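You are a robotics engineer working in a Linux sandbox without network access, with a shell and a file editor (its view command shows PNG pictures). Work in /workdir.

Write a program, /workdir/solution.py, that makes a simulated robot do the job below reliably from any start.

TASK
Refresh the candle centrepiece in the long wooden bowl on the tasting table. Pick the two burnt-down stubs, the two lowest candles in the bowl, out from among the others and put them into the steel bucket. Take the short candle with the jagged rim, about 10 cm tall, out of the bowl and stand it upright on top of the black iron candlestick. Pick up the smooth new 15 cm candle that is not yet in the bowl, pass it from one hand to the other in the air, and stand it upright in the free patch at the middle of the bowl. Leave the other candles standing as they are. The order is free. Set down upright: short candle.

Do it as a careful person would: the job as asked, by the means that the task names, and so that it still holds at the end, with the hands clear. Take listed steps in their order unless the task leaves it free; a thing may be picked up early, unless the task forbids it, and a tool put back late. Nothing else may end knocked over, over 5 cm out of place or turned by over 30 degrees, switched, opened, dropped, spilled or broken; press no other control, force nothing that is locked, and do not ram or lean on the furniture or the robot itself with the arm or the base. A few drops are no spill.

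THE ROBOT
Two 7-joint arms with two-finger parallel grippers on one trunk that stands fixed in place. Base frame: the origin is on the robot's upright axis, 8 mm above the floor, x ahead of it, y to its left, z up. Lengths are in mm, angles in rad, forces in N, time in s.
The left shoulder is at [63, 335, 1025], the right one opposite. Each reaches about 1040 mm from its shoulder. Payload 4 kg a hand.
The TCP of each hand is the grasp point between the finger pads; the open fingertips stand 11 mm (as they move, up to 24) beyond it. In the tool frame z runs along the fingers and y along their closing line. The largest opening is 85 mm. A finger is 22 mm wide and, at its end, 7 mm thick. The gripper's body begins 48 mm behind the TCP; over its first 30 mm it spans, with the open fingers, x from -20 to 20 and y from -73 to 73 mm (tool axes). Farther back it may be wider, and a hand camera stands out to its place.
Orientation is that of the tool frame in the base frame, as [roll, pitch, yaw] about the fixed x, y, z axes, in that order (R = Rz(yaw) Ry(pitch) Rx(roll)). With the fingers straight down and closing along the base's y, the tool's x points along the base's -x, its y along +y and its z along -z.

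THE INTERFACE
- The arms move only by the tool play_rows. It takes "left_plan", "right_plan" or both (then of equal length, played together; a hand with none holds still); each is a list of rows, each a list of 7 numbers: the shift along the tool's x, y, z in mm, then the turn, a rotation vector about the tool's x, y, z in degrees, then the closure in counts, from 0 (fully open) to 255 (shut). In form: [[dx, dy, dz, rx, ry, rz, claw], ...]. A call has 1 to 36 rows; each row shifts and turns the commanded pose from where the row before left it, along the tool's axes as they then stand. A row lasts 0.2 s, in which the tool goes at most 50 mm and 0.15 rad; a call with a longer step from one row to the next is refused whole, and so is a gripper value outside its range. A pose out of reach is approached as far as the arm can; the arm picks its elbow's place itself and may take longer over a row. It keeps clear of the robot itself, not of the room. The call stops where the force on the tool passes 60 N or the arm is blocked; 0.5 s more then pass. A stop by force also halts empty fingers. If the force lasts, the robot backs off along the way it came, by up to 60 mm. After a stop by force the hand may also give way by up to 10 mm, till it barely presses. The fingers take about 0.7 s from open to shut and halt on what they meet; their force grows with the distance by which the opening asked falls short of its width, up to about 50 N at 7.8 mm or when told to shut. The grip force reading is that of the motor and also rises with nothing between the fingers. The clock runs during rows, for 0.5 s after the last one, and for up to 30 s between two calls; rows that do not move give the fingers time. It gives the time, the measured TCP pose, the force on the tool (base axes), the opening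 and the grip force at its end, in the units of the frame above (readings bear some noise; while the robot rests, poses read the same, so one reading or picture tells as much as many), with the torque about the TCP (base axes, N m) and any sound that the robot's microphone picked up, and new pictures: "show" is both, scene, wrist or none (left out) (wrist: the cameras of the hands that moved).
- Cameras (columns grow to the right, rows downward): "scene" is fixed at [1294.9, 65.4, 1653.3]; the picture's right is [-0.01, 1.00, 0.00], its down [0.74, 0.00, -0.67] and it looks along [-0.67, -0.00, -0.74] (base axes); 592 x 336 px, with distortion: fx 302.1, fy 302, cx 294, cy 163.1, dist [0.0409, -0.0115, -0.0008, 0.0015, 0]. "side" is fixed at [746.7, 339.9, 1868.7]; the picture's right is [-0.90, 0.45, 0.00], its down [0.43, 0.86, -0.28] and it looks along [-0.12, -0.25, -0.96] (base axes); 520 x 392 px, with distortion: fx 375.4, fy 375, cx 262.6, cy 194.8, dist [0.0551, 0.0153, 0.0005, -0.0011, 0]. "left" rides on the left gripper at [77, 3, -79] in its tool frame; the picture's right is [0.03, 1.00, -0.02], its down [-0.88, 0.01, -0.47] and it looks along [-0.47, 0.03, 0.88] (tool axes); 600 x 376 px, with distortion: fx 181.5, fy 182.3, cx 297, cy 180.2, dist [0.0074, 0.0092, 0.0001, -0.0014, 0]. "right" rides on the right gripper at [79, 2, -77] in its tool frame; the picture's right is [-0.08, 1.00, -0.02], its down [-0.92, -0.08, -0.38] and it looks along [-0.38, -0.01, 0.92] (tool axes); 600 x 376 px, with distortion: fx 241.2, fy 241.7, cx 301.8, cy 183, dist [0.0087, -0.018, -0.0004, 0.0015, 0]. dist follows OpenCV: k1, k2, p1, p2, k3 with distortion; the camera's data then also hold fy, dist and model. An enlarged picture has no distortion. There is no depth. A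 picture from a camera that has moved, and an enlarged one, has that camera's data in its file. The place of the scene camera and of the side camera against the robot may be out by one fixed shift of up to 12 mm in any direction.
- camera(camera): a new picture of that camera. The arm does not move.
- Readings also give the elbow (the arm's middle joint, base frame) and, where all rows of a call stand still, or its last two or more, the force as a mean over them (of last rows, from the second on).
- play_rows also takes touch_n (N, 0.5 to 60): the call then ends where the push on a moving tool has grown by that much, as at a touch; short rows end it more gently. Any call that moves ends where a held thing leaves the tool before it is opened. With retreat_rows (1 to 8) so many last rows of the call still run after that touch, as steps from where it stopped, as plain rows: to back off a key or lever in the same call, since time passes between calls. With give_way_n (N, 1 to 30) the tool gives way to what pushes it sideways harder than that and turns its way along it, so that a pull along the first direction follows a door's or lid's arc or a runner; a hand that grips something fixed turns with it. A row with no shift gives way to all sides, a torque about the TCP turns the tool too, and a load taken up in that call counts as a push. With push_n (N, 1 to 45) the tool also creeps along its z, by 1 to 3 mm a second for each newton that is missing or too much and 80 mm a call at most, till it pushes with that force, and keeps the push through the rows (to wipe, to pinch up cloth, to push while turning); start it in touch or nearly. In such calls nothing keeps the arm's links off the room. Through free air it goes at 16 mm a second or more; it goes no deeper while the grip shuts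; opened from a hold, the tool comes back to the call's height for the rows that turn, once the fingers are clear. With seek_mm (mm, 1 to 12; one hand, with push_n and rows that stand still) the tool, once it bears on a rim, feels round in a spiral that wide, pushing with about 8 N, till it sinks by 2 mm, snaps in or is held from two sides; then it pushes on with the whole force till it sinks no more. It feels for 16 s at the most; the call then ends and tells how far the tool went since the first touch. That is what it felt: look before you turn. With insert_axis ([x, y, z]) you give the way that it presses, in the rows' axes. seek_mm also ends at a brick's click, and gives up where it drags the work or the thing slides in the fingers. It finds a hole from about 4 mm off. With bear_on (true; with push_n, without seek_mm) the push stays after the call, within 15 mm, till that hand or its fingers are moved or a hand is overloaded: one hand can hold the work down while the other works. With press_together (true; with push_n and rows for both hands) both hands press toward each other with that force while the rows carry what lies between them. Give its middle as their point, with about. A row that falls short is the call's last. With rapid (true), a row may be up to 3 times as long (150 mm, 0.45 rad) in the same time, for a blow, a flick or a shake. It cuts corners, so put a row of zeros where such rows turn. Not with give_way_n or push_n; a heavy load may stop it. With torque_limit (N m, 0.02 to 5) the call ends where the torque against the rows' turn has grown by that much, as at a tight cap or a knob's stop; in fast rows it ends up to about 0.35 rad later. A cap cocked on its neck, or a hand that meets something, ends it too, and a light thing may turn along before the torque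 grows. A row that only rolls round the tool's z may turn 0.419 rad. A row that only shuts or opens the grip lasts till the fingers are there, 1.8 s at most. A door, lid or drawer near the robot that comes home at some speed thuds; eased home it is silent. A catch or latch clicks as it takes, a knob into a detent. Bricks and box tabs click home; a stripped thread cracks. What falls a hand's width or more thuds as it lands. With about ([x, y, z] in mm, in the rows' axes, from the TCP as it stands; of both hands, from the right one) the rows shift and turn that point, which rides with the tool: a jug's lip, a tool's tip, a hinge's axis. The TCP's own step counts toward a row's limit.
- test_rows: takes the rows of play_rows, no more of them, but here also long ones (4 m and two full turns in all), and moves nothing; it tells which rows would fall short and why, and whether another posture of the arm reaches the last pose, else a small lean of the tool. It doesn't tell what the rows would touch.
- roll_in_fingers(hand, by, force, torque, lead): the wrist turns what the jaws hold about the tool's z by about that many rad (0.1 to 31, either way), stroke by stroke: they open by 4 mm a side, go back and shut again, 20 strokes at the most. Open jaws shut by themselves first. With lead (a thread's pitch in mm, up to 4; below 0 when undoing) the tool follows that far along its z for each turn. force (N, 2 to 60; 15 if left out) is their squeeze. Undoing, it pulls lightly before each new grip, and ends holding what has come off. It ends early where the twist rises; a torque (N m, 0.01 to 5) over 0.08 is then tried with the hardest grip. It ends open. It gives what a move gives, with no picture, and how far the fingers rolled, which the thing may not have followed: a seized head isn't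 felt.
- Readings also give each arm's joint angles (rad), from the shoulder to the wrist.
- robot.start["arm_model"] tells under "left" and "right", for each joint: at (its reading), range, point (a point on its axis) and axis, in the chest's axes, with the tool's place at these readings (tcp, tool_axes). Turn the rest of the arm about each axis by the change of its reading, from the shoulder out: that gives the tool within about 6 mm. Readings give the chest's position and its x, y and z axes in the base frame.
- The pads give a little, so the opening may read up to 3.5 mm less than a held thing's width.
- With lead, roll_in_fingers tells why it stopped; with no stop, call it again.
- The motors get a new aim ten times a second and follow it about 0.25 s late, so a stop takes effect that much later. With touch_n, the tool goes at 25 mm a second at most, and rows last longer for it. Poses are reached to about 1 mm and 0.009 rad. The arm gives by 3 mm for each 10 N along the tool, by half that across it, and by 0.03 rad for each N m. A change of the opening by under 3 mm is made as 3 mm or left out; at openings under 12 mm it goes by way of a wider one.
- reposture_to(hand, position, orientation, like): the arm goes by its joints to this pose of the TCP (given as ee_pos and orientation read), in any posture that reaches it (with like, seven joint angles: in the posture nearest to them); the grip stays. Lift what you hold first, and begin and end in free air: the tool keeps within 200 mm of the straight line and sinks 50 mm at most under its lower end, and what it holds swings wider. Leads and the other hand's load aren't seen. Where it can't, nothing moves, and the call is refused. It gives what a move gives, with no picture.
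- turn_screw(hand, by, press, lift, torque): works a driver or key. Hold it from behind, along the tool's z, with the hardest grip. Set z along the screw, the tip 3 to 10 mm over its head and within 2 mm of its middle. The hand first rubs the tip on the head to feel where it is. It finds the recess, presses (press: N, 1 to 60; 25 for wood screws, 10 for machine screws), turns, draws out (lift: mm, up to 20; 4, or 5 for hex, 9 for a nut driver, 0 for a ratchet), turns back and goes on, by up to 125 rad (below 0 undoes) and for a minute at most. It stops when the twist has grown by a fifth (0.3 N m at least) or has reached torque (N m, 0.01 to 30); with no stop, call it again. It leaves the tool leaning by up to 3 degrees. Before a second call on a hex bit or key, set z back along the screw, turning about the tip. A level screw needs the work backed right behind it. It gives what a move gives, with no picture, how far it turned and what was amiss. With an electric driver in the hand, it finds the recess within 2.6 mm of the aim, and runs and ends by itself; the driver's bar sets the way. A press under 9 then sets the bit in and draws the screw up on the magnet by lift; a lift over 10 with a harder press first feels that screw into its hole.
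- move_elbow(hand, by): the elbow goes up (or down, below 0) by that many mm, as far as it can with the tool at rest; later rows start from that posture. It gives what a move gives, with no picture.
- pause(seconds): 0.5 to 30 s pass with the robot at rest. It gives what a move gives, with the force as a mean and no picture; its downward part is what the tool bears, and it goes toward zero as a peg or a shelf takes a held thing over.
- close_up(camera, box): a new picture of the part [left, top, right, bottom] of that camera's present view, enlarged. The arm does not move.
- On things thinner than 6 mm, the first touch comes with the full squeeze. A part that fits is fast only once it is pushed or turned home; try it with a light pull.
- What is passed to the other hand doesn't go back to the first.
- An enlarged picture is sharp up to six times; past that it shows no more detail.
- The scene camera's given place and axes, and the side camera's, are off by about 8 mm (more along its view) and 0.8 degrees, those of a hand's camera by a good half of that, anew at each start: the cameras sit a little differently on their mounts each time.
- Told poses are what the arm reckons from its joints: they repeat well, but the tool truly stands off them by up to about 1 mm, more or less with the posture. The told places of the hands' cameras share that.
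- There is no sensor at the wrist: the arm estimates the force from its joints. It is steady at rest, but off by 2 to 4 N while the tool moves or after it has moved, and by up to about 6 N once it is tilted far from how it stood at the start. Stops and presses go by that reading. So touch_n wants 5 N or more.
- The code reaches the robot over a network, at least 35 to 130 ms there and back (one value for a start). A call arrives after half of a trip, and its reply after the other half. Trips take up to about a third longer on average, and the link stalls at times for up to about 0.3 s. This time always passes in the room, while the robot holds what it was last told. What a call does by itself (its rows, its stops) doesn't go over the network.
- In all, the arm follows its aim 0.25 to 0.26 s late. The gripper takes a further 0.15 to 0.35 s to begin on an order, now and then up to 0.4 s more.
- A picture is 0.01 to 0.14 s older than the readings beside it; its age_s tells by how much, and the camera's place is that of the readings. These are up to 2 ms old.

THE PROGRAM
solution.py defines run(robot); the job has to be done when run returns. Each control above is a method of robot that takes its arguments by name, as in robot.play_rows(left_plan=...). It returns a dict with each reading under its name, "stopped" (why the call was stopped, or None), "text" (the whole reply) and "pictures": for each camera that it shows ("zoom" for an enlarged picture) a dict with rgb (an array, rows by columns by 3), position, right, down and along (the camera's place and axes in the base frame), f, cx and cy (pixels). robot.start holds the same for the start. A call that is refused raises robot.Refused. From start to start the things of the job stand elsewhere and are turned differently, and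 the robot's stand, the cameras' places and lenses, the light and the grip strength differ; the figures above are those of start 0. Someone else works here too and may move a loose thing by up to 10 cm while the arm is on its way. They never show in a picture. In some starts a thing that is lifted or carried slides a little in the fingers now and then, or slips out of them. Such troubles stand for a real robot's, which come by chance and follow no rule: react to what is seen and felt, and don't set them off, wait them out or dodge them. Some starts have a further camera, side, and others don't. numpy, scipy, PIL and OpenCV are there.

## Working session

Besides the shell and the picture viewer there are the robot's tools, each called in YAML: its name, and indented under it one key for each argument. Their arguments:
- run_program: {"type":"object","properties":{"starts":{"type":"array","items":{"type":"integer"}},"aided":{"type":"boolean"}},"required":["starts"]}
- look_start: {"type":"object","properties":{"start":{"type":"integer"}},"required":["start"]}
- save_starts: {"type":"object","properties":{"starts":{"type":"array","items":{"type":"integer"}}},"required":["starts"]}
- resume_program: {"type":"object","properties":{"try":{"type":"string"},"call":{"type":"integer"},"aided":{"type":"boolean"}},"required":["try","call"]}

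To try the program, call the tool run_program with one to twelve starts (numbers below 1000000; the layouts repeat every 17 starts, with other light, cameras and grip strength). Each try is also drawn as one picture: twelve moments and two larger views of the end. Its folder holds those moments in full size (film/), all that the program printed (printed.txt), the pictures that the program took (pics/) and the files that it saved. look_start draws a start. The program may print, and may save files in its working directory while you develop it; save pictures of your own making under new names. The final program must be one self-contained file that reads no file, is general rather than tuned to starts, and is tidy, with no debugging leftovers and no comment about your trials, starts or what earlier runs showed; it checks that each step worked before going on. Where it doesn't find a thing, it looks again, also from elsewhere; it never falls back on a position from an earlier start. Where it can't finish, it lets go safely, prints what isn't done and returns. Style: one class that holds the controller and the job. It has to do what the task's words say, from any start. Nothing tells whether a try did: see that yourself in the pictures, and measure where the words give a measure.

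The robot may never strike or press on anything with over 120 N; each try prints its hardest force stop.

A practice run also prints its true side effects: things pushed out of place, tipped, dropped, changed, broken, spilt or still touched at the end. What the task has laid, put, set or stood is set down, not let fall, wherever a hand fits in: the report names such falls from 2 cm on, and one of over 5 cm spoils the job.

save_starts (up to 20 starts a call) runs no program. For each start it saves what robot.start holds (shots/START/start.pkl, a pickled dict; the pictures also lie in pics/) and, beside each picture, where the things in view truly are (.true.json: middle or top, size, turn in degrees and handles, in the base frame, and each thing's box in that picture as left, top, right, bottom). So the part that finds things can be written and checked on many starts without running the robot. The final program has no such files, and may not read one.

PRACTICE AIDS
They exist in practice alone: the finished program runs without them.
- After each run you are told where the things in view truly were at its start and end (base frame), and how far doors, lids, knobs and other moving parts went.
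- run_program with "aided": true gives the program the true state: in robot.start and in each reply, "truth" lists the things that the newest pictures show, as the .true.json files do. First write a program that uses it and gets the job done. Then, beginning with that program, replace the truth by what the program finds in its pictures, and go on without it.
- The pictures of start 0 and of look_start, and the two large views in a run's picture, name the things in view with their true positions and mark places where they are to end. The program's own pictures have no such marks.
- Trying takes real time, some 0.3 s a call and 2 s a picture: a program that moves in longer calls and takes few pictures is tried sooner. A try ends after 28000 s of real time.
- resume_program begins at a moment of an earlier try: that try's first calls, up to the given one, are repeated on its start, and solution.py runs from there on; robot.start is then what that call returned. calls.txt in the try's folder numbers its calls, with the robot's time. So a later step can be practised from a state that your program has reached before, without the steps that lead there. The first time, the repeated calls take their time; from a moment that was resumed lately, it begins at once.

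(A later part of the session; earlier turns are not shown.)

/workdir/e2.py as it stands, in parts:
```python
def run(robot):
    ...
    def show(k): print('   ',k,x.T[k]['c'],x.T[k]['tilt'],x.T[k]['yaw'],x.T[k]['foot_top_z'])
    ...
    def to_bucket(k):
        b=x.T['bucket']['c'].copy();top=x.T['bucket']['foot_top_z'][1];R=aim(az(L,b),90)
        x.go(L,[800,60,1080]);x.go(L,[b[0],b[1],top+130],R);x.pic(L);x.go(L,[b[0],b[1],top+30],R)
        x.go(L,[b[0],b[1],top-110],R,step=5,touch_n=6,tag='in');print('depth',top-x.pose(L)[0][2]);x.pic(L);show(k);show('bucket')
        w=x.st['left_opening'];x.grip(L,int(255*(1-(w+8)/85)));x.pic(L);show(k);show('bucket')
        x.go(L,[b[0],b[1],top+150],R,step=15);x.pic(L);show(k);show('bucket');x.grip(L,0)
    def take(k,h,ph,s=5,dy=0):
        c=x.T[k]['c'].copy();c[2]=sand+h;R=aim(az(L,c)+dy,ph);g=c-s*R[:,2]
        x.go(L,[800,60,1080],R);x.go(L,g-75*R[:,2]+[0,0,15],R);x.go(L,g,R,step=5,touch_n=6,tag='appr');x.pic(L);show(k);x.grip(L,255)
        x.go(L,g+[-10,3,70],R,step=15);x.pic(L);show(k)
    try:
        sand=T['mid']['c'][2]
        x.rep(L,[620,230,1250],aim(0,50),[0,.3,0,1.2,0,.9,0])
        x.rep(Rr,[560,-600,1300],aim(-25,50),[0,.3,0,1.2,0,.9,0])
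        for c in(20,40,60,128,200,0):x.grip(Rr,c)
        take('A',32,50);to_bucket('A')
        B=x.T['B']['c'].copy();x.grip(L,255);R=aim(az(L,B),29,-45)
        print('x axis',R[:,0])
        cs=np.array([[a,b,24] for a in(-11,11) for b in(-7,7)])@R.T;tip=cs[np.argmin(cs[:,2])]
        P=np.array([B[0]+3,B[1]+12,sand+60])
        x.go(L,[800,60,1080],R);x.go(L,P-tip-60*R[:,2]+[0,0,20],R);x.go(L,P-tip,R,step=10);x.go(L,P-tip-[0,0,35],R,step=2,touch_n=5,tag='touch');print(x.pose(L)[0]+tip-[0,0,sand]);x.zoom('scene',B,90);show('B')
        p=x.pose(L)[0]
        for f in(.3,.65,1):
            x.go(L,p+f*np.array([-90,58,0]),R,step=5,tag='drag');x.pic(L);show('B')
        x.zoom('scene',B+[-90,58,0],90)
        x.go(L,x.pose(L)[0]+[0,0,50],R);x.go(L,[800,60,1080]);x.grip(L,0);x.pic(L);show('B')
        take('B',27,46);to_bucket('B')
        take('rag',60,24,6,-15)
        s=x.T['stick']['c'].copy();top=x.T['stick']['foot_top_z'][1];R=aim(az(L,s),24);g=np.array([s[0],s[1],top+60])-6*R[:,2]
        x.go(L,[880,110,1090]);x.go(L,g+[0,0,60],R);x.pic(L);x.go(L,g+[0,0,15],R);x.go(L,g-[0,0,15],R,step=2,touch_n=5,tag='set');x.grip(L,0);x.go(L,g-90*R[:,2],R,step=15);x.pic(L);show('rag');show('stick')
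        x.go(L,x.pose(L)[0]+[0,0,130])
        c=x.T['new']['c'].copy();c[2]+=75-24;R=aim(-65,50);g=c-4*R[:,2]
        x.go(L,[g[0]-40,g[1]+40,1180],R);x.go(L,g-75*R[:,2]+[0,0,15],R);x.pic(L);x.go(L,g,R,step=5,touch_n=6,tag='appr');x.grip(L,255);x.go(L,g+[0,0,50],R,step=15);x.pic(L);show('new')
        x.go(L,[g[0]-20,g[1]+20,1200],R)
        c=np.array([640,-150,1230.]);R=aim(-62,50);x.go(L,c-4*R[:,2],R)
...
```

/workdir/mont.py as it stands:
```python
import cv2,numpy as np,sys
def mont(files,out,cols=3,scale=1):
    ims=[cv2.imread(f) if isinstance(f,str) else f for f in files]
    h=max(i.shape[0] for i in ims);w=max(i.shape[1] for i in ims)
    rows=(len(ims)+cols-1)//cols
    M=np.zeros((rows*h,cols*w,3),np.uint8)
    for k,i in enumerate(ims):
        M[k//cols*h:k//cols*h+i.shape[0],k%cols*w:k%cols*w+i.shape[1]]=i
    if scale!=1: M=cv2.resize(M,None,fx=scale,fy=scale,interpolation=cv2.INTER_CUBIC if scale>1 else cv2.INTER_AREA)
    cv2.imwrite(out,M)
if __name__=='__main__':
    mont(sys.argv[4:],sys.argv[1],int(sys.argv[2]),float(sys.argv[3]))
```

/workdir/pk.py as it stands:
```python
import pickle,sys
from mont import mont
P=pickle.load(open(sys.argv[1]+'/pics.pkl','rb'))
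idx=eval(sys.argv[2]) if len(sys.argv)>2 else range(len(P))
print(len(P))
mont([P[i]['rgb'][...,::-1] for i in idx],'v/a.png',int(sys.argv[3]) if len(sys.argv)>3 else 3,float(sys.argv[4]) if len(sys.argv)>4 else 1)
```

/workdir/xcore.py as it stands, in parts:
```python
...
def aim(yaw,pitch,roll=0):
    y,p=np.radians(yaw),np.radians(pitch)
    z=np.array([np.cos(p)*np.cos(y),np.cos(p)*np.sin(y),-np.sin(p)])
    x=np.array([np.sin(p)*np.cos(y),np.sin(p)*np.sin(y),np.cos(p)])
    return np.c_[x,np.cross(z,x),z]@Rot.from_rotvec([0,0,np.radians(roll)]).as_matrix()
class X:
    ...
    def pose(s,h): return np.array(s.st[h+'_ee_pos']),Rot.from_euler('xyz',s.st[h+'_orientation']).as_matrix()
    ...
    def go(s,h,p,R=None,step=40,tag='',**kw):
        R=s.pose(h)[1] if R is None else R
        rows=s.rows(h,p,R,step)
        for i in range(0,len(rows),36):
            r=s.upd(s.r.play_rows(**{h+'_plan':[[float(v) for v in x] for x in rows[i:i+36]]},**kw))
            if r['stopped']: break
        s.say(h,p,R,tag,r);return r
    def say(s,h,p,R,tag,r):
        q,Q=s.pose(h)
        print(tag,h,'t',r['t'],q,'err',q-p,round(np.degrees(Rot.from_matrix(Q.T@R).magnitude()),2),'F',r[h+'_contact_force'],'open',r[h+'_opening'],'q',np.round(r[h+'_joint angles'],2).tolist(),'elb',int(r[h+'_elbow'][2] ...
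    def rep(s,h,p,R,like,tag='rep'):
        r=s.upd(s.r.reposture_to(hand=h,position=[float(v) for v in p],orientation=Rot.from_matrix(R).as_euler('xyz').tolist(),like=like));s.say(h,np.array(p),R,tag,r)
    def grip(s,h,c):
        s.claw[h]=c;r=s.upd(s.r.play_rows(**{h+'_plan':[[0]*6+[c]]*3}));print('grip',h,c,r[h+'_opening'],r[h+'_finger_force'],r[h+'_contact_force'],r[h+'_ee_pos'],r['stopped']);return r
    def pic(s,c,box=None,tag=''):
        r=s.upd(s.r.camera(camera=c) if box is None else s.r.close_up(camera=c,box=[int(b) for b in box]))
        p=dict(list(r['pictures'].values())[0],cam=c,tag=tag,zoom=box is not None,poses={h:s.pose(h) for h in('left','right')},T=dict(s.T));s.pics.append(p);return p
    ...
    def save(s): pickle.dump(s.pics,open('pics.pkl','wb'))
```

run_program:
  starts: [3]
  aided: true

```text
start 3: the program crashed; ended at 75 s after 30 calls; force stops 0; side effects: candle is still touched; spittoon was dropped, not set down; picture: runs/004_start3/film.png
truly, at the start (base frame, mm): candle stub middle [918.0, 2.0, 829.0], turned -163.0 degrees; steel spittoon middle [600.0, 250.0, 830.0], turned -164.0 degrees; candle stub middle [1013.0, -60.0, 825.0], turned 165.0 degrees; short ragged candle middle [968.0, 90.0, 852.0], turned 95.0 degrees; iron candlestick middle [611.0, -2.0, 856.0], turned 171.0 degrees; new pillar candle middle [645.0, -264.0, 829.0], turned -177.0 degrees; dough bowl's middle top [968.0, -298.0, 799.0], turned -178.0 degrees
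truly, at the end (base frame, mm): candle stub middle [1004.0, -35.0, 896.0], turned -139.0 degrees; steel spittoon middle [596.0, 250.0, 830.0], turned -163.0 degrees; candle stub middle [1014.0, -60.0, 825.0], turned 165.0 degrees; short ragged candle middle [968.0, 90.0, 852.0], turned 95.0 degrees; iron candlestick middle [611.0, -2.0, 856.0], turned 171.0 degrees; new pillar candle middle [645.0, -264.0, 829.0], turned -177.0 degrees; dough bowl's middle top [968.0, -298.0, 799.0], turned -178.0 degrees; tall dripped candle middle [1049.0, -153.0, 893.0], turned -178.0 degrees; tall thick candle middle [927.0, -149.0, 880.0], turned -178.0 degrees; long wooden dough bowl middle [970.0, -338.0, 797.0], turned -178.0 degrees; tall pillar candle middle [1025.0, -415.0, 893.0], turned -178.0 degrees; tapestry table runner middle [995.0, -444.0, 755.0], its own corners [[1128.0, 980.0, 755.0], [769.0, 967.0, 755.0], [864.0, -1866.0, 755.0], [1223.0, -1853.0, 755.0]], 100% lying open
b 1375 None
 left t 45.3 [599.8 250.8 937.2] err [-0.2  0.8  0.2] 0.35 F [-1.2, 0.3, -4.0] open 73.7 q [0.1, 0.65, -0.07, 1.3, 0.04, 1.19, -0.02] elb 1361 None
in left t 50.1 [600.1 250.5 845.3] err [ 0.1  0.5 48.3] 0.31 F [0.8, 0.5, -0.7] open 73.7 q [0.11, 0.76, -0.06, 1.41, 0.05, 0.98, -0.02] elb 1330 stopped in row 21 (left hand): the force on the tool changed by as much as was asked; the commanded pose now lies on the row's line, as far along as the tool got
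depth 61.700000000000045
    A [604. 251. 840.] 40 -143.0 [784.0, 897.0]
    bucket [601. 252. 830.] 0 -163.0 [754.0, 907.0]
grip left 9 73.7 0.0 [0.0, 0.3, -1.1] [599.2, 250.7, 845.1] None
    A [603. 252. 840.] 40 -143.0 [784.0, 897.0]
    bucket [600. 252. 830.] 0 -163.0 [754.0, 907.0]
 left t 59.8 [ 600.6  250.2 1055.4] err [ 0.6  0.2 -1.6] 0.31 F [-0.5, 1.1, -6.1] open 73.7 q [0.11, 0.59, -0.07, 1.01, 0.04, 1.55, -0.01] elb 1374 None
    A [ 604.  251. 1051.] 40 -143.0 [994.0, 1107.0]
    bucket [ 602.  251. 1041.] 0 -163.0 [964.0, 1117.0]
grip left 0 73.7 0.0 [1.0, 0.7, -6.0] [599.9, 250.2, 1055.2] None
grip left 255 73.7 62.9 [0.4, 0.7, -2.2] [599.8, 249.3, 1055.7] None
x axis [0.6 0.5 0.6]
 left t 69.8 [ 800.5   61.2 1079.2] err [ 0.5  1.2 -0.8] 0.59 F [1.5, 1.0, -3.2] open 73.7 q [0.28, 0.6, -0.08, 1.44, -0.29, 0.04, -0.43] elb 1372 None
 left t 71.6 [954.1 -20.6 920.6] err [ -0.8  -1.  -10.3] 0.55 F [1.2, 1.3, -3.6] open 73.7 q [0.38, 1.21, 0.06, 0.69, -0.33, 0.2, -0.49] elb 1174 None
Traceback (most recent call last):
  File "solution.py", line 80, in run
    x.go(L,[800,60,1080],R);x.go(L,P-tip-60*R[:,2]+[0,0,20],R);x.go(L,P-tip,R,step=10);x.go(L,P-tip-[0,0,35],R,step=2,touch_n=5,tag='touch');print(x.pose(L)[0]+tip-[0,0,sand]);x.zoom('scene',B,90);show('B')
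                                                               ~~~~^^^^^^^^^^^^^^^^^^^
  File "solution.py", line 33, in go
    r=s.upd(s.r.play_rows(**{h+'_plan':[[float(v) for v in x] for x in rows[i:i+36]]},**kw))
  File "solution.py", line 20, in upd
    k={'candle stub':'A' if t['size'][-1]>56 else 'B',"dough bowl's middle":'mid','iron candlestick':'stick','new pillar candle':'new','short ragged candle':'rag','steel spittoon':'bucket'}.get(t['name'],t['name'])
                            ~^^^^^^^^
KeyError: 'size'
```

```bash
cd /workdir; cut -c1-170 runs/004_start3/printed.txt | head -17; python3 pk.py runs/004_start3 "range(6)" 3 0.9
```

```text
rep left t 9.2 [ 620.   229.7 1249.7] err [ 0.  -0.3 -0.3] 0.2 F [-0.3, 0.4, -0.8] open 85.1 q [0.32, 0.15, 0.07, 1.27, 0.18, 1.05, -0.3] elb 1441 None
rep right t 17.1 [ 560.4 -600.5 1299.8] err [ 0.4 -0.5 -0.2] 0.25 F [-0.9, 0.1, -1.0] open 85.1 q [-0.3, 0.17, 0.3, 1.1, -0.16, 1.19, 0.16] elb 1440 None
grip right 20 78.3 0.0 [-0.8, 0.1, -1.1] [560.4, -600.4, 1299.7] None
grip right 40 72.4 0.2 [-0.9, 0.1, -1.1] [560.4, -600.4, 1299.7] None
grip right 60 65.1 0.0 [-0.8, -0.2, -1.1] [560.4, -600.5, 1299.8] None
grip right 128 42.5 0.3 [-0.8, 0.1, -1.2] [560.4, -600.4, 1299.8] None
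grip right 200 18.5 0.0 [-0.9, 0.0, -1.1] [560.4, -600.4, 1299.8] None
grip right 0 85.1 0.1 [-0.8, -0.1, -1.1] [560.4, -600.4, 1299.7] None
 left t 29.2 [ 801.1   59.4 1080.9] err [ 1.1 -0.6  0.9] 0.2 F [-0.2, 1.2, -0.5] open 85.1 q [0.28, 0.72, -0.13, 0.93, 0.1, 0.79, -0.02] elb 1340 None
 left t 30.8 [870.9  20.5 910.4] err [ 0.8 -0.2  3.1] 0.52 F [-0.2, 0.2, -0.7] open 85.1 q [0.33, 1.06, -0.09, 0.8, 0.12, 0.58, -0.05] elb 1232 None
appr left t 35.1 [912.2   3.1 831. ] err [-2.8 -0.1 -3.8] 0.21 F [-0.5, 1.6, 0.2] open 85.1 q [0.34, 1.32, -0.09, 0.46, 0.11, 0.68, -0.02] elb 1131 None
    A [918.   2. 829.] 0 -163.0 [799.0, 859.0]
grip left 255 73.7 61.8 [0.0, 1.9, -2.5] [913.4, 3.2, 832.1] None
 left t 39.4 [905.    6.2 905.4] err [-0.   0.   0.6] 0.32 F [1.1, 0.6, -2.6] open 73.7 q [0.34, 1.22, -0.1, 0.45, 0.1, 0.79, -0.02] elb 1171 None
    A [911.   5. 904.] 0 -163.0 [874.0, 935.0]
 left t 41.3 [ 798.9   61.  1078.8] err [-1.1  1.  -1.2] 0.29 F [0.0, 0.7, -2.7] open 73.7 q [0.28, 0.72, -0.13, 0.94, 0.09, 0.79, -0.02] elb 1342 None
 left t 44.0 [ 599.9  247.9 1037.1] err [-0.1 -2.1  0.1] 0.23 F [1.8, -0.5, -2.6] open 73.7 q [0.11, 0.59, -0.07, 1.07, 0.04, 1.48, -0.02] elb 1375 None
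6
```

View /workdir/v/a.png

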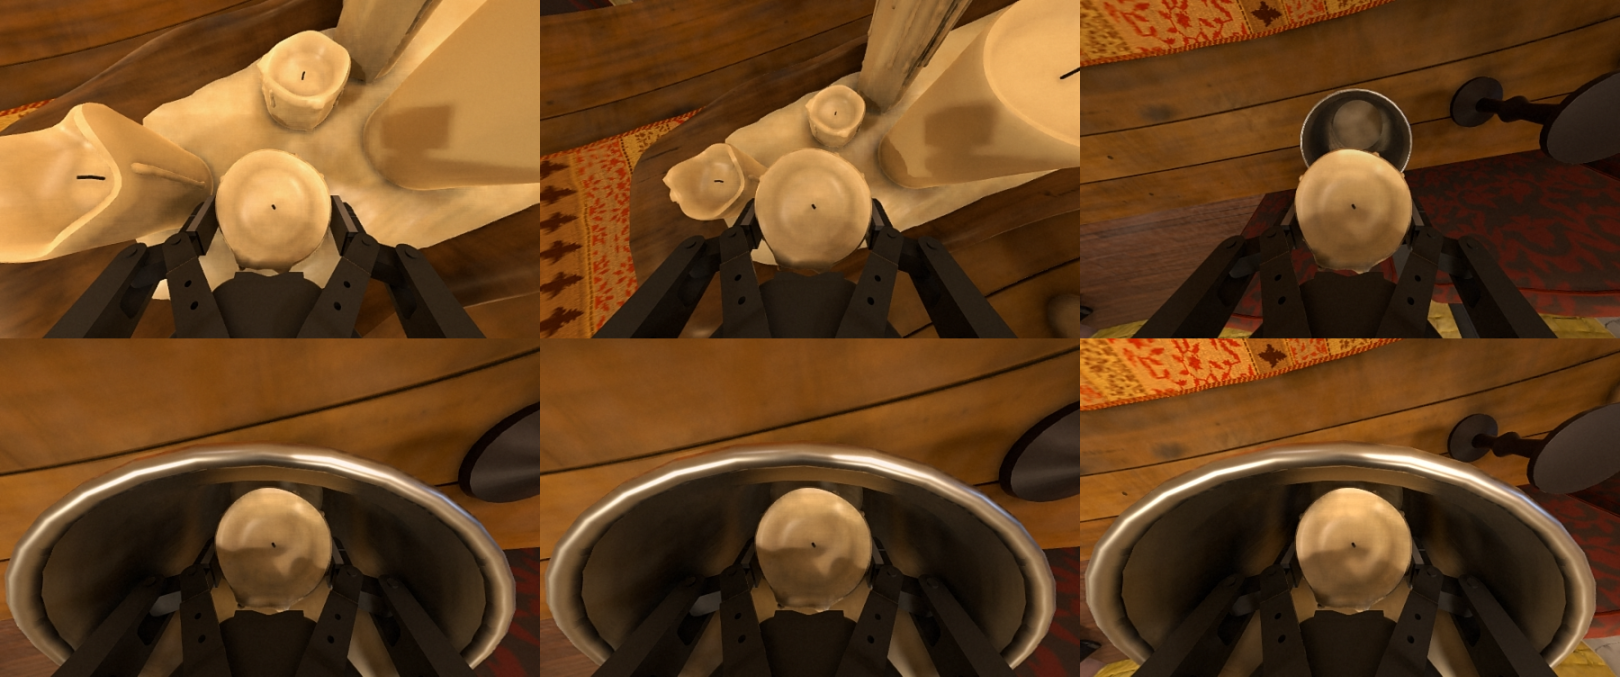

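```bash
cd /workdir; sed -i "s/if t\['size'\]\[-1\]>56/if t.get('size',[0])[-1]>56/" xcore.py; sed -i "s/,r\['stopped'\])/,(r['stopped'] or '')[:70])/" xcore.py
python3 - <<'E'
s=open('e2.py').read()
s=s.replace("w=x.st['left_opening'];x.grip(L,int(255*(1-(w+8)/85)))","x.go(L,x.pose(L)[0]+[0,0,18],R,step=6);w=x.st['left_opening'];show(k);x.grip(L,int(255*(1-(w+4)/85)))")
s=s.replace("take('A',32,50)","take('A',40,50,7)").replace("take('B',27,46)","take('B',34,46,7)").replace("        for c in(20,40,60,128,200,0):x.grip(Rr,c)\n","")
open('e2.py','w').write(s)
E
cat xcore.py e2.py > solution.py
```

```text
(no output)
```

run_program:
  starts: [3]
  aided: true

```text
start 3: the program ran to its end; ended at 191 s after 101 calls; force stops 0; side effects: spittoon was dropped, not set down; picture: runs/005_start3/film.png
truly, at the start (base frame, mm): candle stub middle [918.0, 2.0, 829.0], turned -163.0 degrees; steel spittoon middle [600.0, 250.0, 830.0], turned -164.0 degrees; candle stub middle [1013.0, -60.0, 825.0], turned 165.0 degrees; short ragged candle middle [968.0, 90.0, 852.0], turned 95.0 degrees; iron candlestick middle [611.0, -2.0, 856.0], turned 171.0 degrees; new pillar candle middle [645.0, -264.0, 829.0], turned -177.0 degrees; dough bowl's middle top [968.0, -298.0, 799.0], turned -178.0 degrees
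truly, at the end (base frame, mm): candle stub middle [895.0, 68.0, 837.0], turned -108.0 degrees; steel spittoon middle [600.0, 262.0, 830.0], turned -164.0 degrees; candle stub middle [933.0, -6.0, 825.0], turned 156.0 degrees; short ragged candle middle [992.0, 82.0, 851.0], turned 100.0 degrees; iron candlestick middle [611.0, -2.0, 856.0], turned 171.0 degrees; new pillar candle middle [970.0, -297.0, 874.0], turned 133.0 degrees; dough bowl's middle top [969.0, -298.0, 799.0], turned -178.0 degrees; tall thick candle middle [928.0, -150.0, 880.0], turned -178.0 degrees; tall pillar candle middle [1025.0, -415.0, 893.0], turned -178.0 degrees; short thick candle middle [971.0, -484.0, 862.0], turned -178.0 degrees; tall dripped candle middle [1049.0, -154.0, 893.0], turned -178.0 degrees; long wooden dough bowl middle [970.0, -338.0, 797.0], turned -178.0 degrees; tapestry table runner middle [995.0, -444.0, 755.0], its own corners [[1128.0, 980.0, 755.0], [769.0, 967.0, 755.0], [864.0, -1866.0, 755.0], [1223.0, -1853.0, 755.0]], 100% lying open; slim pillar candle middle [952.0, -626.0, 869.0], turned -178.0 degrees
 85.1 q [-0.43, 0.04, -0.55, 1.18, 0.09, 1.24, -0.11] elb 1445 
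 right t 177.8 [ 926.3 -297.2 1125.5] err [ 0.2  0.9 -0.3] 0.47 F [-1.0, -1.6, -1.1] open 73.3 q [0.36, 0.79, 0.64, 1.29, 0.85, -0.34, -1.22] elb 1318 
 right t 181.1 [ 966.  -299.2  897.3] err [-0.1 -1.1  1.5] 0.35 F [-1.6, -1.2, -0.8] open 73.3 q [0.41, 1.28, 0.84, 1.22, 0.27, -0.58, -1.0] elb 1142 
set right t 185.3 [ 966.1 -298.7  875.3] err [-0.  -0.6 14.5] 0.32 F [-1.0, -3.3, 1.0] open 73.3 q [0.4, 1.32, 0.83, 1.21, 0.22, -0.6, -0.97] elb 1126 stopped in row 17 (right hand): the force on the tool changed by as mu
grip right 0 85.1 0.0 [0.4, -2.1, 1.2] [965.1, -298.4, 874.0] 
 right t 189.6 [ 870.  -301.7  902. ] err [0.4 0.4 0.3] 0.2 F [0.4, -2.8, -0.4] open 85.1 q [0.52, 1.18, 0.87, 1.64, 0.19, -0.85, -0.9] elb 1181 
 right t 191.4 [ 821.2 -302.7 1101.2] err [ 1.2 -1.  -0.8] 0.29 F [-0.9, -1.2, -0.1] open 85.1 q [0.6, 0.69, 0.91, 1.73, 0.61, -0.59, -1.0] elb 1346 
    new [ 970. -297.  874.] 0 133.0 [799.0, 949.0]
```

```bash
cd /workdir; cat runs/005_start3/printed.txt | sed -e 's/left/L/;s/right/R/;s/ open / o/;s/stopped in row/ST/;s/(.* hand): the force.*//' -e 's/, /,/g' | awk '/^ [LR] /{if(length($0)>0){sub(/ F .* q /," q ")}}1' | cut -c1-170
```

```text
rep L t 9.2 [ 620.   229.7 1249.7] err [ 0.  -0.3 -0.3] 0.2 F [-0.3,0.4,-0.8] o85.1 q [0.32,0.15,0.07,1.27,0.18,1.05,-0.3] elb 1441 
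rep R t 17.1 [ 560.4 -600.5 1299.8] err [ 0.4 -0.5 -0.2] 0.25 F [-0.9,0.1,-1.0] o85.1 q [-0.3,0.17,0.3,1.1,-0.16,1.19,0.16] elb 1440 
 L t 19.4 [ 800.7   60.  1081.1] err [0.7 0.  1.1] 0.32 q [0.29,0.72,-0.13,0.94,0.1,0.79,-0.03] elb 1341 
 L t 21.1 [867.6  20.5 916.5] err [-1.3 -0.6 -0.3] 0.32 q [0.33,1.04,-0.1,0.8,0.12,0.6,-0.04] elb 1237 
appr L t 25.4 [913.5   4.6 843.7] err [-0.3  1.  -0.7] 0.32 F [1.1,1.9,-1.3] o85.1 q [0.34,1.31,-0.09,0.44,0.1,0.7,-0.02] elb 1135 
    A [918.   2. 829.] 0 -163.0 [799.0,859.0]
grip L 255 73.9 62.3 [0.9,0.7,0.6] [913.6,5.0,845.2] 
 L t 28.9 [903.9   5.6 914. ] err [ 0.1 -1.  -0.4] 0.43 q [0.35,1.2,-0.09,0.45,0.11,0.79,-0.03] elb 1175 
    A [909.   5. 899.] 1 -163.0 [868.0,929.0]
 L t 30.7 [ 799.2   61.7 1077.3] err [-0.8  1.7 -2.7] 0.34 q [0.29,0.72,-0.12,0.94,0.1,0.8,-0.02] elb 1342 
 L t 32.8 [ 601.5  250.  1038.2] err [1.5 0.  1.2] 0.56 q [0.1,0.59,-0.07,1.08,0.04,1.47,-0.01] elb 1375 
 L t 34.0 [600.6 250.1 936.2] err [ 0.6  0.1 -0.8] 0.27 q [0.11,0.65,-0.07,1.3,0.05,1.19,-0.02] elb 1361 
in L t 38.6 [600.4 249.6 845.8] err [ 0.4 -0.4 48.8] 0.29 F [-0.7,-0.8,-0.8] o73.9 q [0.11,0.75,-0.06,1.42,0.05,0.97,-0.03] elb 1332 ST 20 
depth 61.200000000000045
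    A [594. 252. 830.] 40 -143.0 [774.0,887.0]
    bucket [601. 251. 830.] 0 -163.0 [754.0,907.0]
 L t 39.8 [600.3 250.  863.9] err [-0.1  0.4  0.1] 0.65 q [0.11,0.73,-0.06,1.39,0.05,1.03,-0.03] elb 1337 
    A [594. 252. 848.] 40 -143.0 [792.0,905.0]
grip L 21 73.9 0.1 [-0.8,0.1,-4.4] [600.1,249.8,862.5] 
    A [594. 252. 847.] 40 -143.0 [790.0,903.0]
    bucket [601. 251. 847.] 1 -163.0 [770.0,924.0]
 L t 49.1 [ 599.8  250.8 1057.7] err [-0.2  0.8  0.7] 0.45 q [0.11,0.58,-0.07,1.02,0.03,1.54,-0.0] elb 1375 
    A [ 593.  253. 1042.] 40 -144.0 [985.0,1098.0]
    bucket [ 600.  252. 1042.] 0 -164.0 [966.0,1119.0]
grip L 0 73.9 0.0 [1.0,-0.7,-5.5] [600.0,250.7,1057.0] 
grip L 255 73.9 62.9 [1.1,-0.9,-3.9] [599.5,251.0,1058.3] 
x axis [0.6 0.5 0.6]
 L t 59.4 [ 799.8   60.7 1080.1] err [-0.2  0.7  0.1] 0.55 q [0.28,0.6,-0.09,1.45,-0.31,0.03,-0.41] elb 1372 
 L t 61.2 [953.2 -21.4 920.9] err [ -1.7  -1.8 -10. ] 0.53 q [0.39,1.2,0.08,0.7,-0.35,0.19,-0.49] elb 1174 
 L t 63.2 [997.2 -37.3 897.3] err [-6.2  2.4 15.5] 0.66 q [0.36,1.53,0.24,0.02,-0.32,0.52,-0.7] elb 1039 
touch L t 64.9 [997.9 -37.4 896.6] err [-5.5  2.3 49.8] 0.95 F [2.5,0.4,0.1] o73.9 q [0.37,1.51,0.23,0.08,-0.32,0.48,-0.68] elb 1049 ST 5 
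[1010.5  -45.7   74.8]
    B [1011.  -58.  830.] 9 162.0 [796.0,864.0]
drag L t 66.9 [970.  -20.7 899.4] err [-0.9 -0.7  2.8] 0.29 F [0.6,-0.6,-1.1] o73.9 q [0.38,1.29,0.09,0.58,-0.36,0.23,-0.5] elb 1141 
    B [985. -37. 825.] 0 154.0 [799.0,851.0]
drag L t 69.8 [939.3   1.6 892.8] err [-0.1  1.3 -3.8] 0.59 F [1.2,0.8,-2.2] o73.9 q [0.32,1.18,-0.05,0.86,-0.33,0.05,-0.39] elb 1186 
    B [950. -12. 825.] 0 158.0 [799.0,851.0]
drag L t 72.1 [907.8  20.2 897. ] err [-0.1 -0.4  0.4] 0.17 F [0.7,1.7,-2.8] o73.9 q [0.25,1.09,-0.18,1.08,-0.28,-0.09,-0.34] elb 1218 
    B [920.   4. 825.] 0 157.0 [799.0,851.0]
 L t 73.9 [907.5  21.1 946.5] err [-0.3  0.9 -0.5] 0.07 q [0.28,1.02,-0.11,1.06,-0.31,0.0,-0.36] elb 1247 
 L t 75.6 [ 800.5   60.6 1080.9] err [0.5 0.6 0.9] 0.11 q [0.26,0.6,-0.1,1.44,-0.33,0.04,-0.38] elb 1372 
grip L 0 84.7 0.0 [0.3,0.8,-1.8] [800.6,60.6,1080.9] 
    B [932.  -5. 825.] 0 156.0 [799.0,851.0]
 L t 79.9 [ 799.3   58.6 1080.5] err [-0.7 -1.4  0.5] 0.35 q [0.31,0.67,-0.05,1.06,0.02,0.64,0.02] elb 1354 
 L t 81.5 [879.7  15.2 910. ] err [ 0.7 -0.6  3. ] 0.29 q [0.35,1.05,-0.03,0.84,0.03,0.48,0.0] elb 1233 
appr L t 84.0 [901.7   6.6 885.7] err [-25.8   9.8  47.7] 0.84 F [1.4,0.5,-1.3] o85.1 q [0.36,1.15,-0.02,0.72,0.03,0.5,0.0] elb 1196 ST 10 
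    B [934.  -6. 825.] 0 156.0 [799.0,852.0]
grip L 255 0.0 39.5 [0.6,0.3,-2.0] [901.8,6.6,884.6] 
 L t 88.1 [917.1   0.4 907.4] err [-0.4  0.6 -0.6] 0.36 q [0.35,1.2,-0.03,0.52,0.02,0.65,0.01] elb 1175 
    B [934.  -6. 825.] 0 156.0 [799.0,851.0]
 L t 90.1 [ 799.9   59.4 1079.9] err [-0.1 -0.6 -0.1] 0.18 q [0.31,0.68,-0.06,1.06,0.02,0.64,0.03] elb 1354 
 L t 92.4 [ 600.3  259.8 1038.4] err [-0.7 -1.2  1.4] 0.26 q [0.13,0.58,0.01,1.08,-0.01,1.48,0.01] elb 1375 
 L t 93.6 [600.9 261.  936.9] err [-0.1  0.  -0.1] 0.26 q [0.13,0.65,0.0,1.3,-0.0,1.2,0.01] elb 1361 
in L t 99.5 [602.1 261.4 817.3] err [ 1.1  0.4 20.3] 0.47 F [0.0,-0.6,2.3] o0.0 q [0.12,0.79,0.0,1.45,-0.0,0.9,0.02] elb 1322 ST 27 
depth 89.70000000000005
    B [934.  -6. 825.] 0 156.0 [799.0,851.0]
    bucket [601. 261. 830.] 0 -164.0 [754.0,907.0]
 L t 100.7 [601.1 261.4 834.9] err [-1.   0.  -0.4] 0.45 q [0.13,0.77,0.0,1.43,-0.0,0.96,0.01] elb 1328 
    B [934.  -6. 825.] 0 156.0 [799.0,851.0]
grip L 243 4.0 0.0 [0.6,0.9,-2.1] [600.9,261.3,834.5] 
    B [934.  -6. 825.] 0 156.0 [799.0,851.0]
    bucket [600. 262. 830.] 0 -164.0 [754.0,907.0]
 L t 105.8 [ 601.   261.2 1056.7] err [ 0.   0.2 -0.3] 0.38 q [0.13,0.58,0.0,1.03,-0.0,1.53,0.02] elb 1377 
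    B [934.  -6. 825.] 0 156.0 [799.0,851.0]
    bucket [600. 262. 830.] 0 -164.0 [754.0,907.0]
grip L 0 84.7 0.2 [1.3,0.7,0.5] [601.0,261.1,1056.5] 
 L t 110.8 [ 800.6   60.3 1078.7] err [ 0.6  0.3 -1.3] 0.57 q [-0.06,0.69,-0.54,1.48,-0.12,-0.07,0.48] elb 1352 
 L t 112.7 [907.1 126.5 908. ] err [1.1 0.3 1.1] 0.17 q [-0.24,1.2,-0.77,1.2,0.19,-0.11,0.62] elb 1183 
appr L t 115.4 [939.6 108.8 887.3] err [-25.7  17.   25.9] 0.31 F [0.6,1.6,-1.5] o84.7 q [-0.17,1.29,-0.78,1.02,0.21,-0.05,0.63] elb 1145 ST 11 
    rag [970.  89. 851.] 0 95.0 [799.0,903.0]
grip L 255 0.0 44.8 [-1.0,0.6,-0.4] [938.9,109.3,887.9] 
 L t 119.4 [956.2  94.6 931.4] err [ 0.9 -0.2 -0. ] 0.27 q [-0.1,1.24,-0.72,0.91,0.17,0.06,0.58] elb 1166 
    rag [992.  82. 851.] 0 100.0 [799.0,903.0]
 L t 121.1 [ 880.   109.8 1089.8] err [ 0.  -0.2 -0.2] 0.14 q [-0.17,0.85,-0.66,1.17,0.08,0.14,0.45] elb 1305 
 L t 123.6 [ 606.3    1.1 1079.4] err [-0.   0.2 -0. ] 0.02 q [0.22,0.35,-0.4,2.02,-0.26,-0.37,0.35] elb 1421 
 L t 124.7 [ 606.4    0.2 1035.2] err [ 0.1 -0.7  0.8] 0.12 q [0.2,0.45,-0.44,2.08,-0.24,-0.52,0.36] elb 1404 
set L t 128.4 [ 606.8    0.7 1003.9] err [ 0.5 -0.2 -0.5] 0.02 F [0.0,0.7,-1.5] o0.0 q [0.21,0.52,-0.44,2.11,-0.21,-0.63,0.35] elb 1390 
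grip L 0 85.1 0.1 [0.0,0.7,-1.4] [606.7,0.7,1003.8] 
 L t 132.3 [ 536.2   43.6 1056.1] err [-0.1 -0.3  0.1] 0.04 q [0.1,0.25,-0.5,2.29,-0.17,-0.53,0.24] elb 1432 
    rag [992.  82. 851.] 0 100.0 [799.0,903.0]
    stick [611.  -2. 856.] 0 171.0 [754.0,957.0]
 L t 135.3 [ 537.6   42.1 1184.9] err [ 1.4 -1.5 -1.2] 0.68 q [-0.02,-0.01,-0.55,2.02,0.39,-0.02,-0.38] elb 1446 
 L t 140.1 [ 607.7 -220.7 1177.9] err [ 3.8  1.  -2.1] 0.75 q [0.5,0.83,-0.74,0.52,0.38,1.22,0.26] elb 1313 
 L t 142.6 [ 623.3 -219.5  955. ] err [-0.2 -1.5 -0.5] 0.2 q [0.36,0.95,-0.71,1.08,0.43,0.61,0.23] elb 1274 
appr L t 147.0 [ 643.9 -261.1  883.2] err [-0.   0.6  0.1] 0.2 F [0.4,-0.4,-1.3] o85.1 q [0.45,1.11,-0.66,0.94,0.45,0.57,0.25] elb 1214 
grip L 255 73.7 61.5 [0.7,-0.7,-2.3] [644.1,-259.8,883.9] 
 L t 150.1 [ 642.1 -262.1  932.3] err [-1.8 -0.4 -0.8] 0.39 q [0.46,1.06,-0.67,0.89,0.43,0.66,0.26] elb 1235 
    new [ 646. -265.  877.] 0 -176.0 [802.0,953.0]
 L t 152.4 [ 624.8 -240.9 1188.9] err [  0.9   0.8 -11.1] 0.64 q [0.67,1.0,-0.66,0.03,0.37,1.46,0.37] elb 1256 
 L t 153.8 [ 638.5 -146.7 1233.3] err [-0.3  1.   0.2] 0.31 q [0.45,0.82,-0.74,0.3,0.35,1.43,0.35] elb 1314 
rep R t 162.2 [ 568.1 -252.6 1213.5] err [ 0.1  0.3 -0.1] 0.17 F [-0.3,-2.3,0.8] o85.1 q [0.03,0.25,0.62,1.82,1.66,-1.49,-1.13] elb 1432 
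    new [ 641. -149. 1179.] 0 -173.0 [1104.0,1254.0]
 R t 163.2 [ 598.4 -209.7 1199.6] err [-0.  -0.4  0.2] 0.24 q [0.11,0.29,0.57,1.82,1.59,-1.38,-1.12] elb 1427 
appr R t 166.8 [ 638.9 -152.9 1180.6] err [ 0.6 -0.5 -0.2] 0.39 F [-1.6,-2.8,1.0] o85.1 q [0.21,0.36,0.51,1.77,1.49,-1.23,-1.11] elb 1418 
grip R 255 73.3 61.8 [0.6,-3.9,2.9] [638.7,-153.7,1180.5] 
grip L 0 85.1 0.1 [0.6,1.4,-2.3] [638.0,-147.8,1234.0] 
 L t 172.3 [ 607.2  -87.5 1313.2] err [ 0.4  0.1 -1.1] 0.14 q [0.46,0.76,-0.73,0.08,0.34,1.69,0.39] elb 1333 
    new [ 641. -148. 1178.] 0 -173.0 [1103.0,1253.0]
 L t 175.3 [ 558.5  301.1 1320.3] err [-1.5  1.1  0.3] 0.19 q [-0.43,0.04,-0.55,1.18,0.09,1.24,-0.11] elb 1445 
 R t 177.8 [ 926.3 -297.2 1125.5] err [ 0.2  0.9 -0.3] 0.47 q [0.36,0.79,0.64,1.29,0.85,-0.34,-1.22] elb 1318 
 R t 181.1 [ 966.  -299.2  897.3] err [-0.1 -1.1  1.5] 0.35 q [0.41,1.28,0.84,1.22,0.27,-0.58,-1.0] elb 1142 
set R t 185.3 [ 966.1 -298.7  875.3] err [-0.  -0.6 14.5] 0.32 F [-1.0,-3.3,1.0] o73.3 q [0.4,1.32,0.83,1.21,0.22,-0.6,-0.97] elb 1126 ST 17 
grip R 0 85.1 0.0 [0.4,-2.1,1.2] [965.1,-298.4,874.0] 
 R t 189.6 [ 870.  -301.7  902. ] err [0.4 0.4 0.3] 0.2 q [0.52,1.18,0.87,1.64,0.19,-0.85,-0.9] elb 1181 
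 R t 191.4 [ 821.2 -302.7 1101.2] err [ 1.2 -1.  -0.8] 0.29 q [0.6,0.69,0.91,1.73,0.61,-0.59,-1.0] elb 1346 
    new [ 970. -297.  874.] 0 133.0 [799.0,949.0]
                                                                                                                                                                          
```

```bash
cd /workdir; cat > e3.py <<'E'
def run(robot):
    x=X(robot);T=x.T;L='left';Rr='right'
    say=x.say;x.say=lambda h,p,R,tag,r: say(h,p,R,tag,r) if (tag or r['stopped']) else None
    def show(k): print('   ',k,x.T[k]['c'],x.T[k]['tilt'],x.T[k]['yaw'],x.T[k]['foot_top_z'])
    def az(h,p): return np.degrees(np.arctan2(p[1]-(335 if h==L else -335),p[0]-63))
    def to_bucket(k,depth,by,off=(0,0)):
        b=x.T['bucket']['c'].copy();top=x.T['bucket']['foot_top_z'][1];R=aim(az(L,b),90);b+=R[:,:2]@off
        x.go(L,[800,b[1]-190,1080]);x.go(L,[b[0],b[1],top+130],R);x.pic(L);show(k);x.go(L,[b[0],b[1],top+30],R)
        x.go(L,[b[0],b[1],top-depth],R,step=5,touch_n=6,tag='in');print('depth',top-x.pose(L)[0][2]);show(k)
        w=x.st['left_opening'];x.grip(L,int(255*(1-(w+by)/85)));x.pic(L);show(k)
        x.go(L,[b[0],b[1],top+150],R,step=15);x.pic(L);show(k);show('bucket');x.grip(L,0)
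    def take(k,h,ph,s=5,dy=0):
        c=x.T[k]['c'].copy();c[2]=sand+h;R=aim(az(L,c)+dy,ph);g=c-s*R[:,2]
        x.go(L,[800,c[1]+60,1080],R);x.go(L,g-75*R[:,2]+[0,0,15],R);x.go(L,g,R,step=5,touch_n=6,tag='appr');x.grip(L,255)
        x.go(L,g+[-10,3,70],R,step=15);x.pic(L);show(k)
    def pinch(k,ph,dy,side):
        c=x.T[k]['c'].copy();R=aim(az(L,c)+dy,ph);x.grip(L,int(255*(1-28/85)))
        tip=R@[-11,0,23];P=c+side*29*R[:,1];P[2]=sand+64
        x.go(L,[800,c[1]+60,1080],R);x.go(L,P-tip-40*R[:,2]+[0,0,15],R);x.go(L,P-tip,R,step=10);x.go(L,P-tip-[0,0,40],R,step=2,touch_n=5,tag='touch');print(x.pose(L)[0]+tip-[0,0,sand]);x.pic(L)
        x.grip(L,255);show(k);x.pic(L);x.go(L,x.pose(L)[0]+[-10,3,25],R,step=5);show(k);x.go(L,x.pose(L)[0]+[-10,3,45],R,step=10);x.pic(L);show(k)
    try:
        sand=T['mid']['c'][2]
        x.rep(L,[620,230,1250],aim(0,50),[0,.3,0,1.2,0,.9,0],'')
        if T['A']['c'][1]<50:
            take('A',40,50,7);to_bucket('A',36,5)
            pinch('B',29,0,-1);to_bucket('B',40,12,(12,-12))
        else:
            pinch('A',58,0,-1);to_bucket('A',76,12,(0,-5))
            pinch('B',42,-8,-1);to_bucket('B',60,12,(5,-10))
    finally: x.save()
    print(' '*1500)
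E
cat xcore.py e3.py > solution.py
```

```text
(no output)
```

run_program:
  starts: [3,11]
  aided: true

```text
start 3: the program ran to its end; ended at 71 s after 38 calls; force stops 0; side effects: none; picture: runs/006_start3/film.png
truly, at the start (base frame, mm): candle stub middle [918.0, 2.0, 829.0], turned -163.0 degrees; steel spittoon middle [600.0, 250.0, 830.0], turned -164.0 degrees; candle stub middle [1013.0, -60.0, 825.0], turned 165.0 degrees; short ragged candle middle [968.0, 90.0, 852.0], turned 95.0 degrees; iron candlestick middle [611.0, -2.0, 856.0], turned 171.0 degrees; new pillar candle middle [645.0, -264.0, 829.0], turned -177.0 degrees; dough bowl's middle top [968.0, -298.0, 799.0], turned -178.0 degrees
truly, at the end (base frame, mm): candle stub middle [585.0, 251.0, 788.0], turned -148.0 degrees; steel spittoon middle [602.0, 250.0, 830.0], turned -164.0 degrees; candle stub middle [1013.0, -60.0, 825.0], turned 165.0 degrees; short ragged candle middle [968.0, 90.0, 852.0], turned 95.0 degrees; iron candlestick middle [611.0, -2.0, 856.0], turned 171.0 degrees; new pillar candle middle [645.0, -264.0, 829.0], turned -177.0 degrees; dough bowl's middle top [968.0, -298.0, 799.0], turned -178.0 degrees
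ouch left t 47.9 [1001.3  -24.7  884.6] err [-9.2  2.8 40.8] 0.52 F [0.1, 1.9, -1.0] open 28.4 q [0.34, 1.54, -0.19, 0.04, 0.12, 0.49, 0.09] elb 1037 stopped in row 6 (left hand): the force on the tool changed by as much
[1015.   -30.4   64.8]
grip left 255 0.0 44.3 [0.7, 0.8, -1.9] [1001.5, -23.6, 884.8] 
    B [1013.  -60.  825.] 0 165.0 [799.0, 851.0]
    B [1013.  -60.  825.] 0 165.0 [799.0, 851.0]
    B [1013.  -60.  825.] 0 165.0 [799.0, 851.0]
    B [1013.  -60.  825.] 0 165.0 [799.0, 851.0]
in left t 63.8 [615.  259.1 865.9] err [-0.7 -0.9 -1.1] 0.3 F [-1.1, 0.5, -0.8] open 0.0 q [0.09, 0.75, -0.07, 1.34, 0.06, 1.04, -0.01] elb 1331 
depth 41.10000000000002
    B [1013.  -60.  825.] 0 165.0 [799.0, 851.0]
grip left 219 12.1 0.1 [-1.1, 0.5, -0.8] [615.1, 259.1, 866.2] 
    B [1013.  -60.  825.] 0 165.0 [799.0, 851.0]
    B [1013.  -60.  825.] 0 165.0 [799.0, 851.0]
    bucket [602. 250. 830.] 0 -164.0 [754.0, 907.0]
grip left 0 85.1 0.1 [0.1, 0.7, -1.0] [616.0, 260.3, 1057.6]

start 11: the program ran to its end; ended at 74 s after 43 calls; force stops 0; side effects: none; picture: runs/006_start11/film.png
truly, at the start (base frame, mm): candle stub middle [880.0, 168.0, 830.0], turned -162.0 degrees; steel spittoon middle [595.0, 413.0, 831.0], turned -170.0 degrees; candle stub middle [976.0, 122.0, 826.0], turned -168.0 degrees; short ragged candle middle [926.0, 249.0, 852.0], turned 80.0 degrees; iron candlestick middle [591.0, 167.0, 857.0], turned -165.0 degrees; new pillar candle middle [590.0, -88.0, 830.0], turned -169.0 degrees; dough bowl's middle top [938.0, -133.0, 800.0], turned -178.0 degrees
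truly, at the end (base frame, mm): candle stub middle [880.0, 166.0, 830.0], turned -163.0 degrees; steel spittoon middle [595.0, 413.0, 831.0], turned -170.0 degrees; candle stub middle [976.0, 122.0, 826.0], turned -168.0 degrees; short ragged candle middle [957.0, 223.0, 852.0], turned 59.0 degrees; iron candlestick middle [591.0, 167.0, 857.0], turned -165.0 degrees; new pillar candle middle [590.0, -88.0, 830.0], turned -169.0 degrees; dough bowl's middle top [938.0, -133.0, 800.0], turned -178.0 degrees
[593.8, 417.8, 1056.8] 
touch left t 51.6 [978.1 153.3 883.4] err [ 0.7  0.7 35.8] 0.33 F [0.2, -2.1, 2.5] open 28.1 q [0.1, 1.28, -0.18, 0.49, -0.08, 0.57, 0.34] elb 1148 stopped in row 5 (left hand): the force on the tool changed by as much
[987.2 149.8  59.8]
grip left 255 0.0 71.5 [2.6, -1.0, 3.0] [977.3, 152.4, 884.2] 
    B [976. 122. 826.] 0 -168.0 [800.0, 852.0]
    B [976. 122. 826.] 0 -168.0 [800.0, 852.0]
    B [976. 122. 826.] 0 -168.0 [800.0, 852.0]
    B [976. 122. 826.] 0 -168.0 [800.0, 852.0]
in left t 67.3 [598.3 423.4 845.1] err [-0.2 -0.2 -1.9] 0.25 F [-0.1, -1.4, 1.7] open 0.0 q [-0.18, 0.75, -0.0, 1.42, 0.0, 0.96, 0.03] elb 1333 
depth 61.89999999999998
    B [976. 122. 826.] 0 -168.0 [800.0, 852.0]
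grip left 219 12.2 0.2 [0.0, 1.4, 3.7] [598.7, 423.5, 846.1] 
    B [976. 122. 826.] 0 -168.0 [800.0, 852.0]
    B [976. 122. 826.] 0 -168.0 [800.0, 852.0]
    bucket [595. 413. 831.] 0 -170.0 [755.0, 907.0]
grip left 0 85.1 0.1 [0.4, 0.4, 1.9] [598.1, 423.2, 1057.2]
```

```bash
cd /workdir; for d in runs/00[67]_*; do echo $d; cat $d/printed.txt | sed -e 's/left/L/;s/ open / o/;s/ q \[.*elb [0-9]*//;s/stopped in row/ST/;s/(.* hand): the force.*//' -e 's/, /,/g' | cut -c1-150; done
```

```text
runs/006_start11
grip L 171 28.1 0.1 [1.8,-0.8,0.8] [620.0,230.4,1249.6] 
touch L t 18.5 [882.8 197.4 880.4] err [-0.2  0.4 31.1] 0.15 F [-1.7,-0.8,2.1] o28.1 ST 7 
[885.6 196.8  55.1]
grip L 255 0.0 71.8 [0.7,-1.6,2.6] [883.0,197.4,881.2] 
    A [880. 166. 830.] 0 -163.0 [800.0,860.0]
    A [880. 166. 830.] 0 -163.0 [800.0,860.0]
    A [880. 166. 830.] 0 -163.0 [800.0,860.0]
    A [880. 166. 830.] 0 -163.0 [800.0,860.0]
in L t 33.5 [594.2 417.8 831. ] err [-0.1 -0.1  0. ] 0.4 F [1.7,-0.3,2.0] o0.0 
depth 76.0
    A [880. 166. 830.] 0 -163.0 [800.0,860.0]
grip L 219 12.2 0.1 [-0.4,-0.9,0.2] [593.9,418.0,831.2] 
    A [880. 166. 830.] 0 -163.0 [800.0,860.0]
    A [880. 166. 830.] 0 -163.0 [800.0,860.0]
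    bucket [595. 413. 831.] 0 -170.0 [755.0,907.0]
grip L 0 85.1 0.0 [0.1,-1.1,2.1] [593.8,417.8,1056.8] 
grip L 171 28.1 0.0 [0.2,-0.7,1.8] [593.8,417.8,1056.8] 
touch L t 51.6 [978.1 153.3 883.4] err [ 0.7  0.7 35.8] 0.33 F [0.2,-2.1,2.5] o28.1 ST 5 
[987.2 149.8  59.8]
grip L 255 0.0 71.5 [2.6,-1.0,3.0] [977.3,152.4,884.2] 
    B [976. 122. 826.] 0 -168.0 [800.0,852.0]
    B [976. 122. 826.] 0 -168.0 [800.0,852.0]
    B [976. 122. 826.] 0 -168.0 [800.0,852.0]
    B [976. 122. 826.] 0 -168.0 [800.0,852.0]
in L t 67.3 [598.3 423.4 845.1] err [-0.2 -0.2 -1.9] 0.25 F [-0.1,-1.4,1.7] o0.0 
depth 61.89999999999998
    B [976. 122. 826.] 0 -168.0 [800.0,852.0]
grip L 219 12.2 0.2 [0.0,1.4,3.7] [598.7,423.5,846.1] 
    B [976. 122. 826.] 0 -168.0 [800.0,852.0]
    B [976. 122. 826.] 0 -168.0 [800.0,852.0]
    bucket [595. 413. 831.] 0 -170.0 [755.0,907.0]
grip L 0 85.1 0.1 [0.4,0.4,1.9] [598.1,423.2,1057.2] 
                                                                                                                                                      
runs/006_start3
appr L t 17.3 [913.4   3.4 845.1] err [-0.4 -0.2  0.7] 0.26 F [-0.3,1.5,-2.1] o85.1 
grip L 255 73.9 61.6 [-0.4,1.3,-2.0] [913.4,3.4,845.3] 
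    A [909.   6. 894.] 0 -163.0 [864.0,924.0]
    A [ 593.  252. 1022.] 40 -143.0 [965.0,1078.0]
in L t 29.3 [598.1 249.7 869.3] err [-1.9 -0.3 -1.7] 0.15 F [0.4,-0.1,-2.2] o73.9 
depth 37.700000000000045
    A [591. 252. 854.] 40 -143.0 [797.0,910.0]
grip L 18 78.8 0.1 [0.4,-0.4,-1.1] [599.0,249.8,869.2] 
    A [585. 251. 788.] 0 -148.0 [758.0,818.0]
    A [585. 251. 788.] 0 -148.0 [758.0,818.0]
    bucket [602. 250. 830.] 0 -164.0 [754.0,907.0]
grip L 0 84.7 0.0 [0.3,0.4,-1.5] [599.9,249.0,1056.6] 
grip L 171 28.4 0.0 [0.3,0.4,-1.5] [599.9,249.0,1056.7] 
touch L t 47.9 [1001.3  -24.7  884.6] err [-9.2  2.8 40.8] 0.52 F [0.1,1.9,-1.0] o28.4 ST 6 
[1015.   -30.4   64.8]
grip L 255 0.0 44.3 [0.7,0.8,-1.9] [1001.5,-23.6,884.8] 
    B [1013.  -60.  825.] 0 165.0 [799.0,851.0]
    B [1013.  -60.  825.] 0 165.0 [799.0,851.0]
    B [1013.  -60.  825.] 0 165.0 [799.0,851.0]
    B [1013.  -60.  825.] 0 165.0 [799.0,851.0]
in L t 63.8 [615.  259.1 865.9] err [-0.7 -0.9 -1.1] 0.3 F [-1.1,0.5,-0.8] o0.0 
depth 41.10000000000002
    B [1013.  -60.  825.] 0 165.0 [799.0,851.0]
grip L 219 12.1 0.1 [-1.1,0.5,-0.8] [615.1,259.1,866.2] 
    B [1013.  -60.  825.] 0 165.0 [799.0,851.0]
    B [1013.  -60.  825.] 0 165.0 [799.0,851.0]
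    bucket [602. 250. 830.] 0 -164.0 [754.0,907.0]
grip L 0 85.1 0.1 [0.1,0.7,-1.0] [616.0,260.3,1057.6] 
                                                                                                                                                      
```

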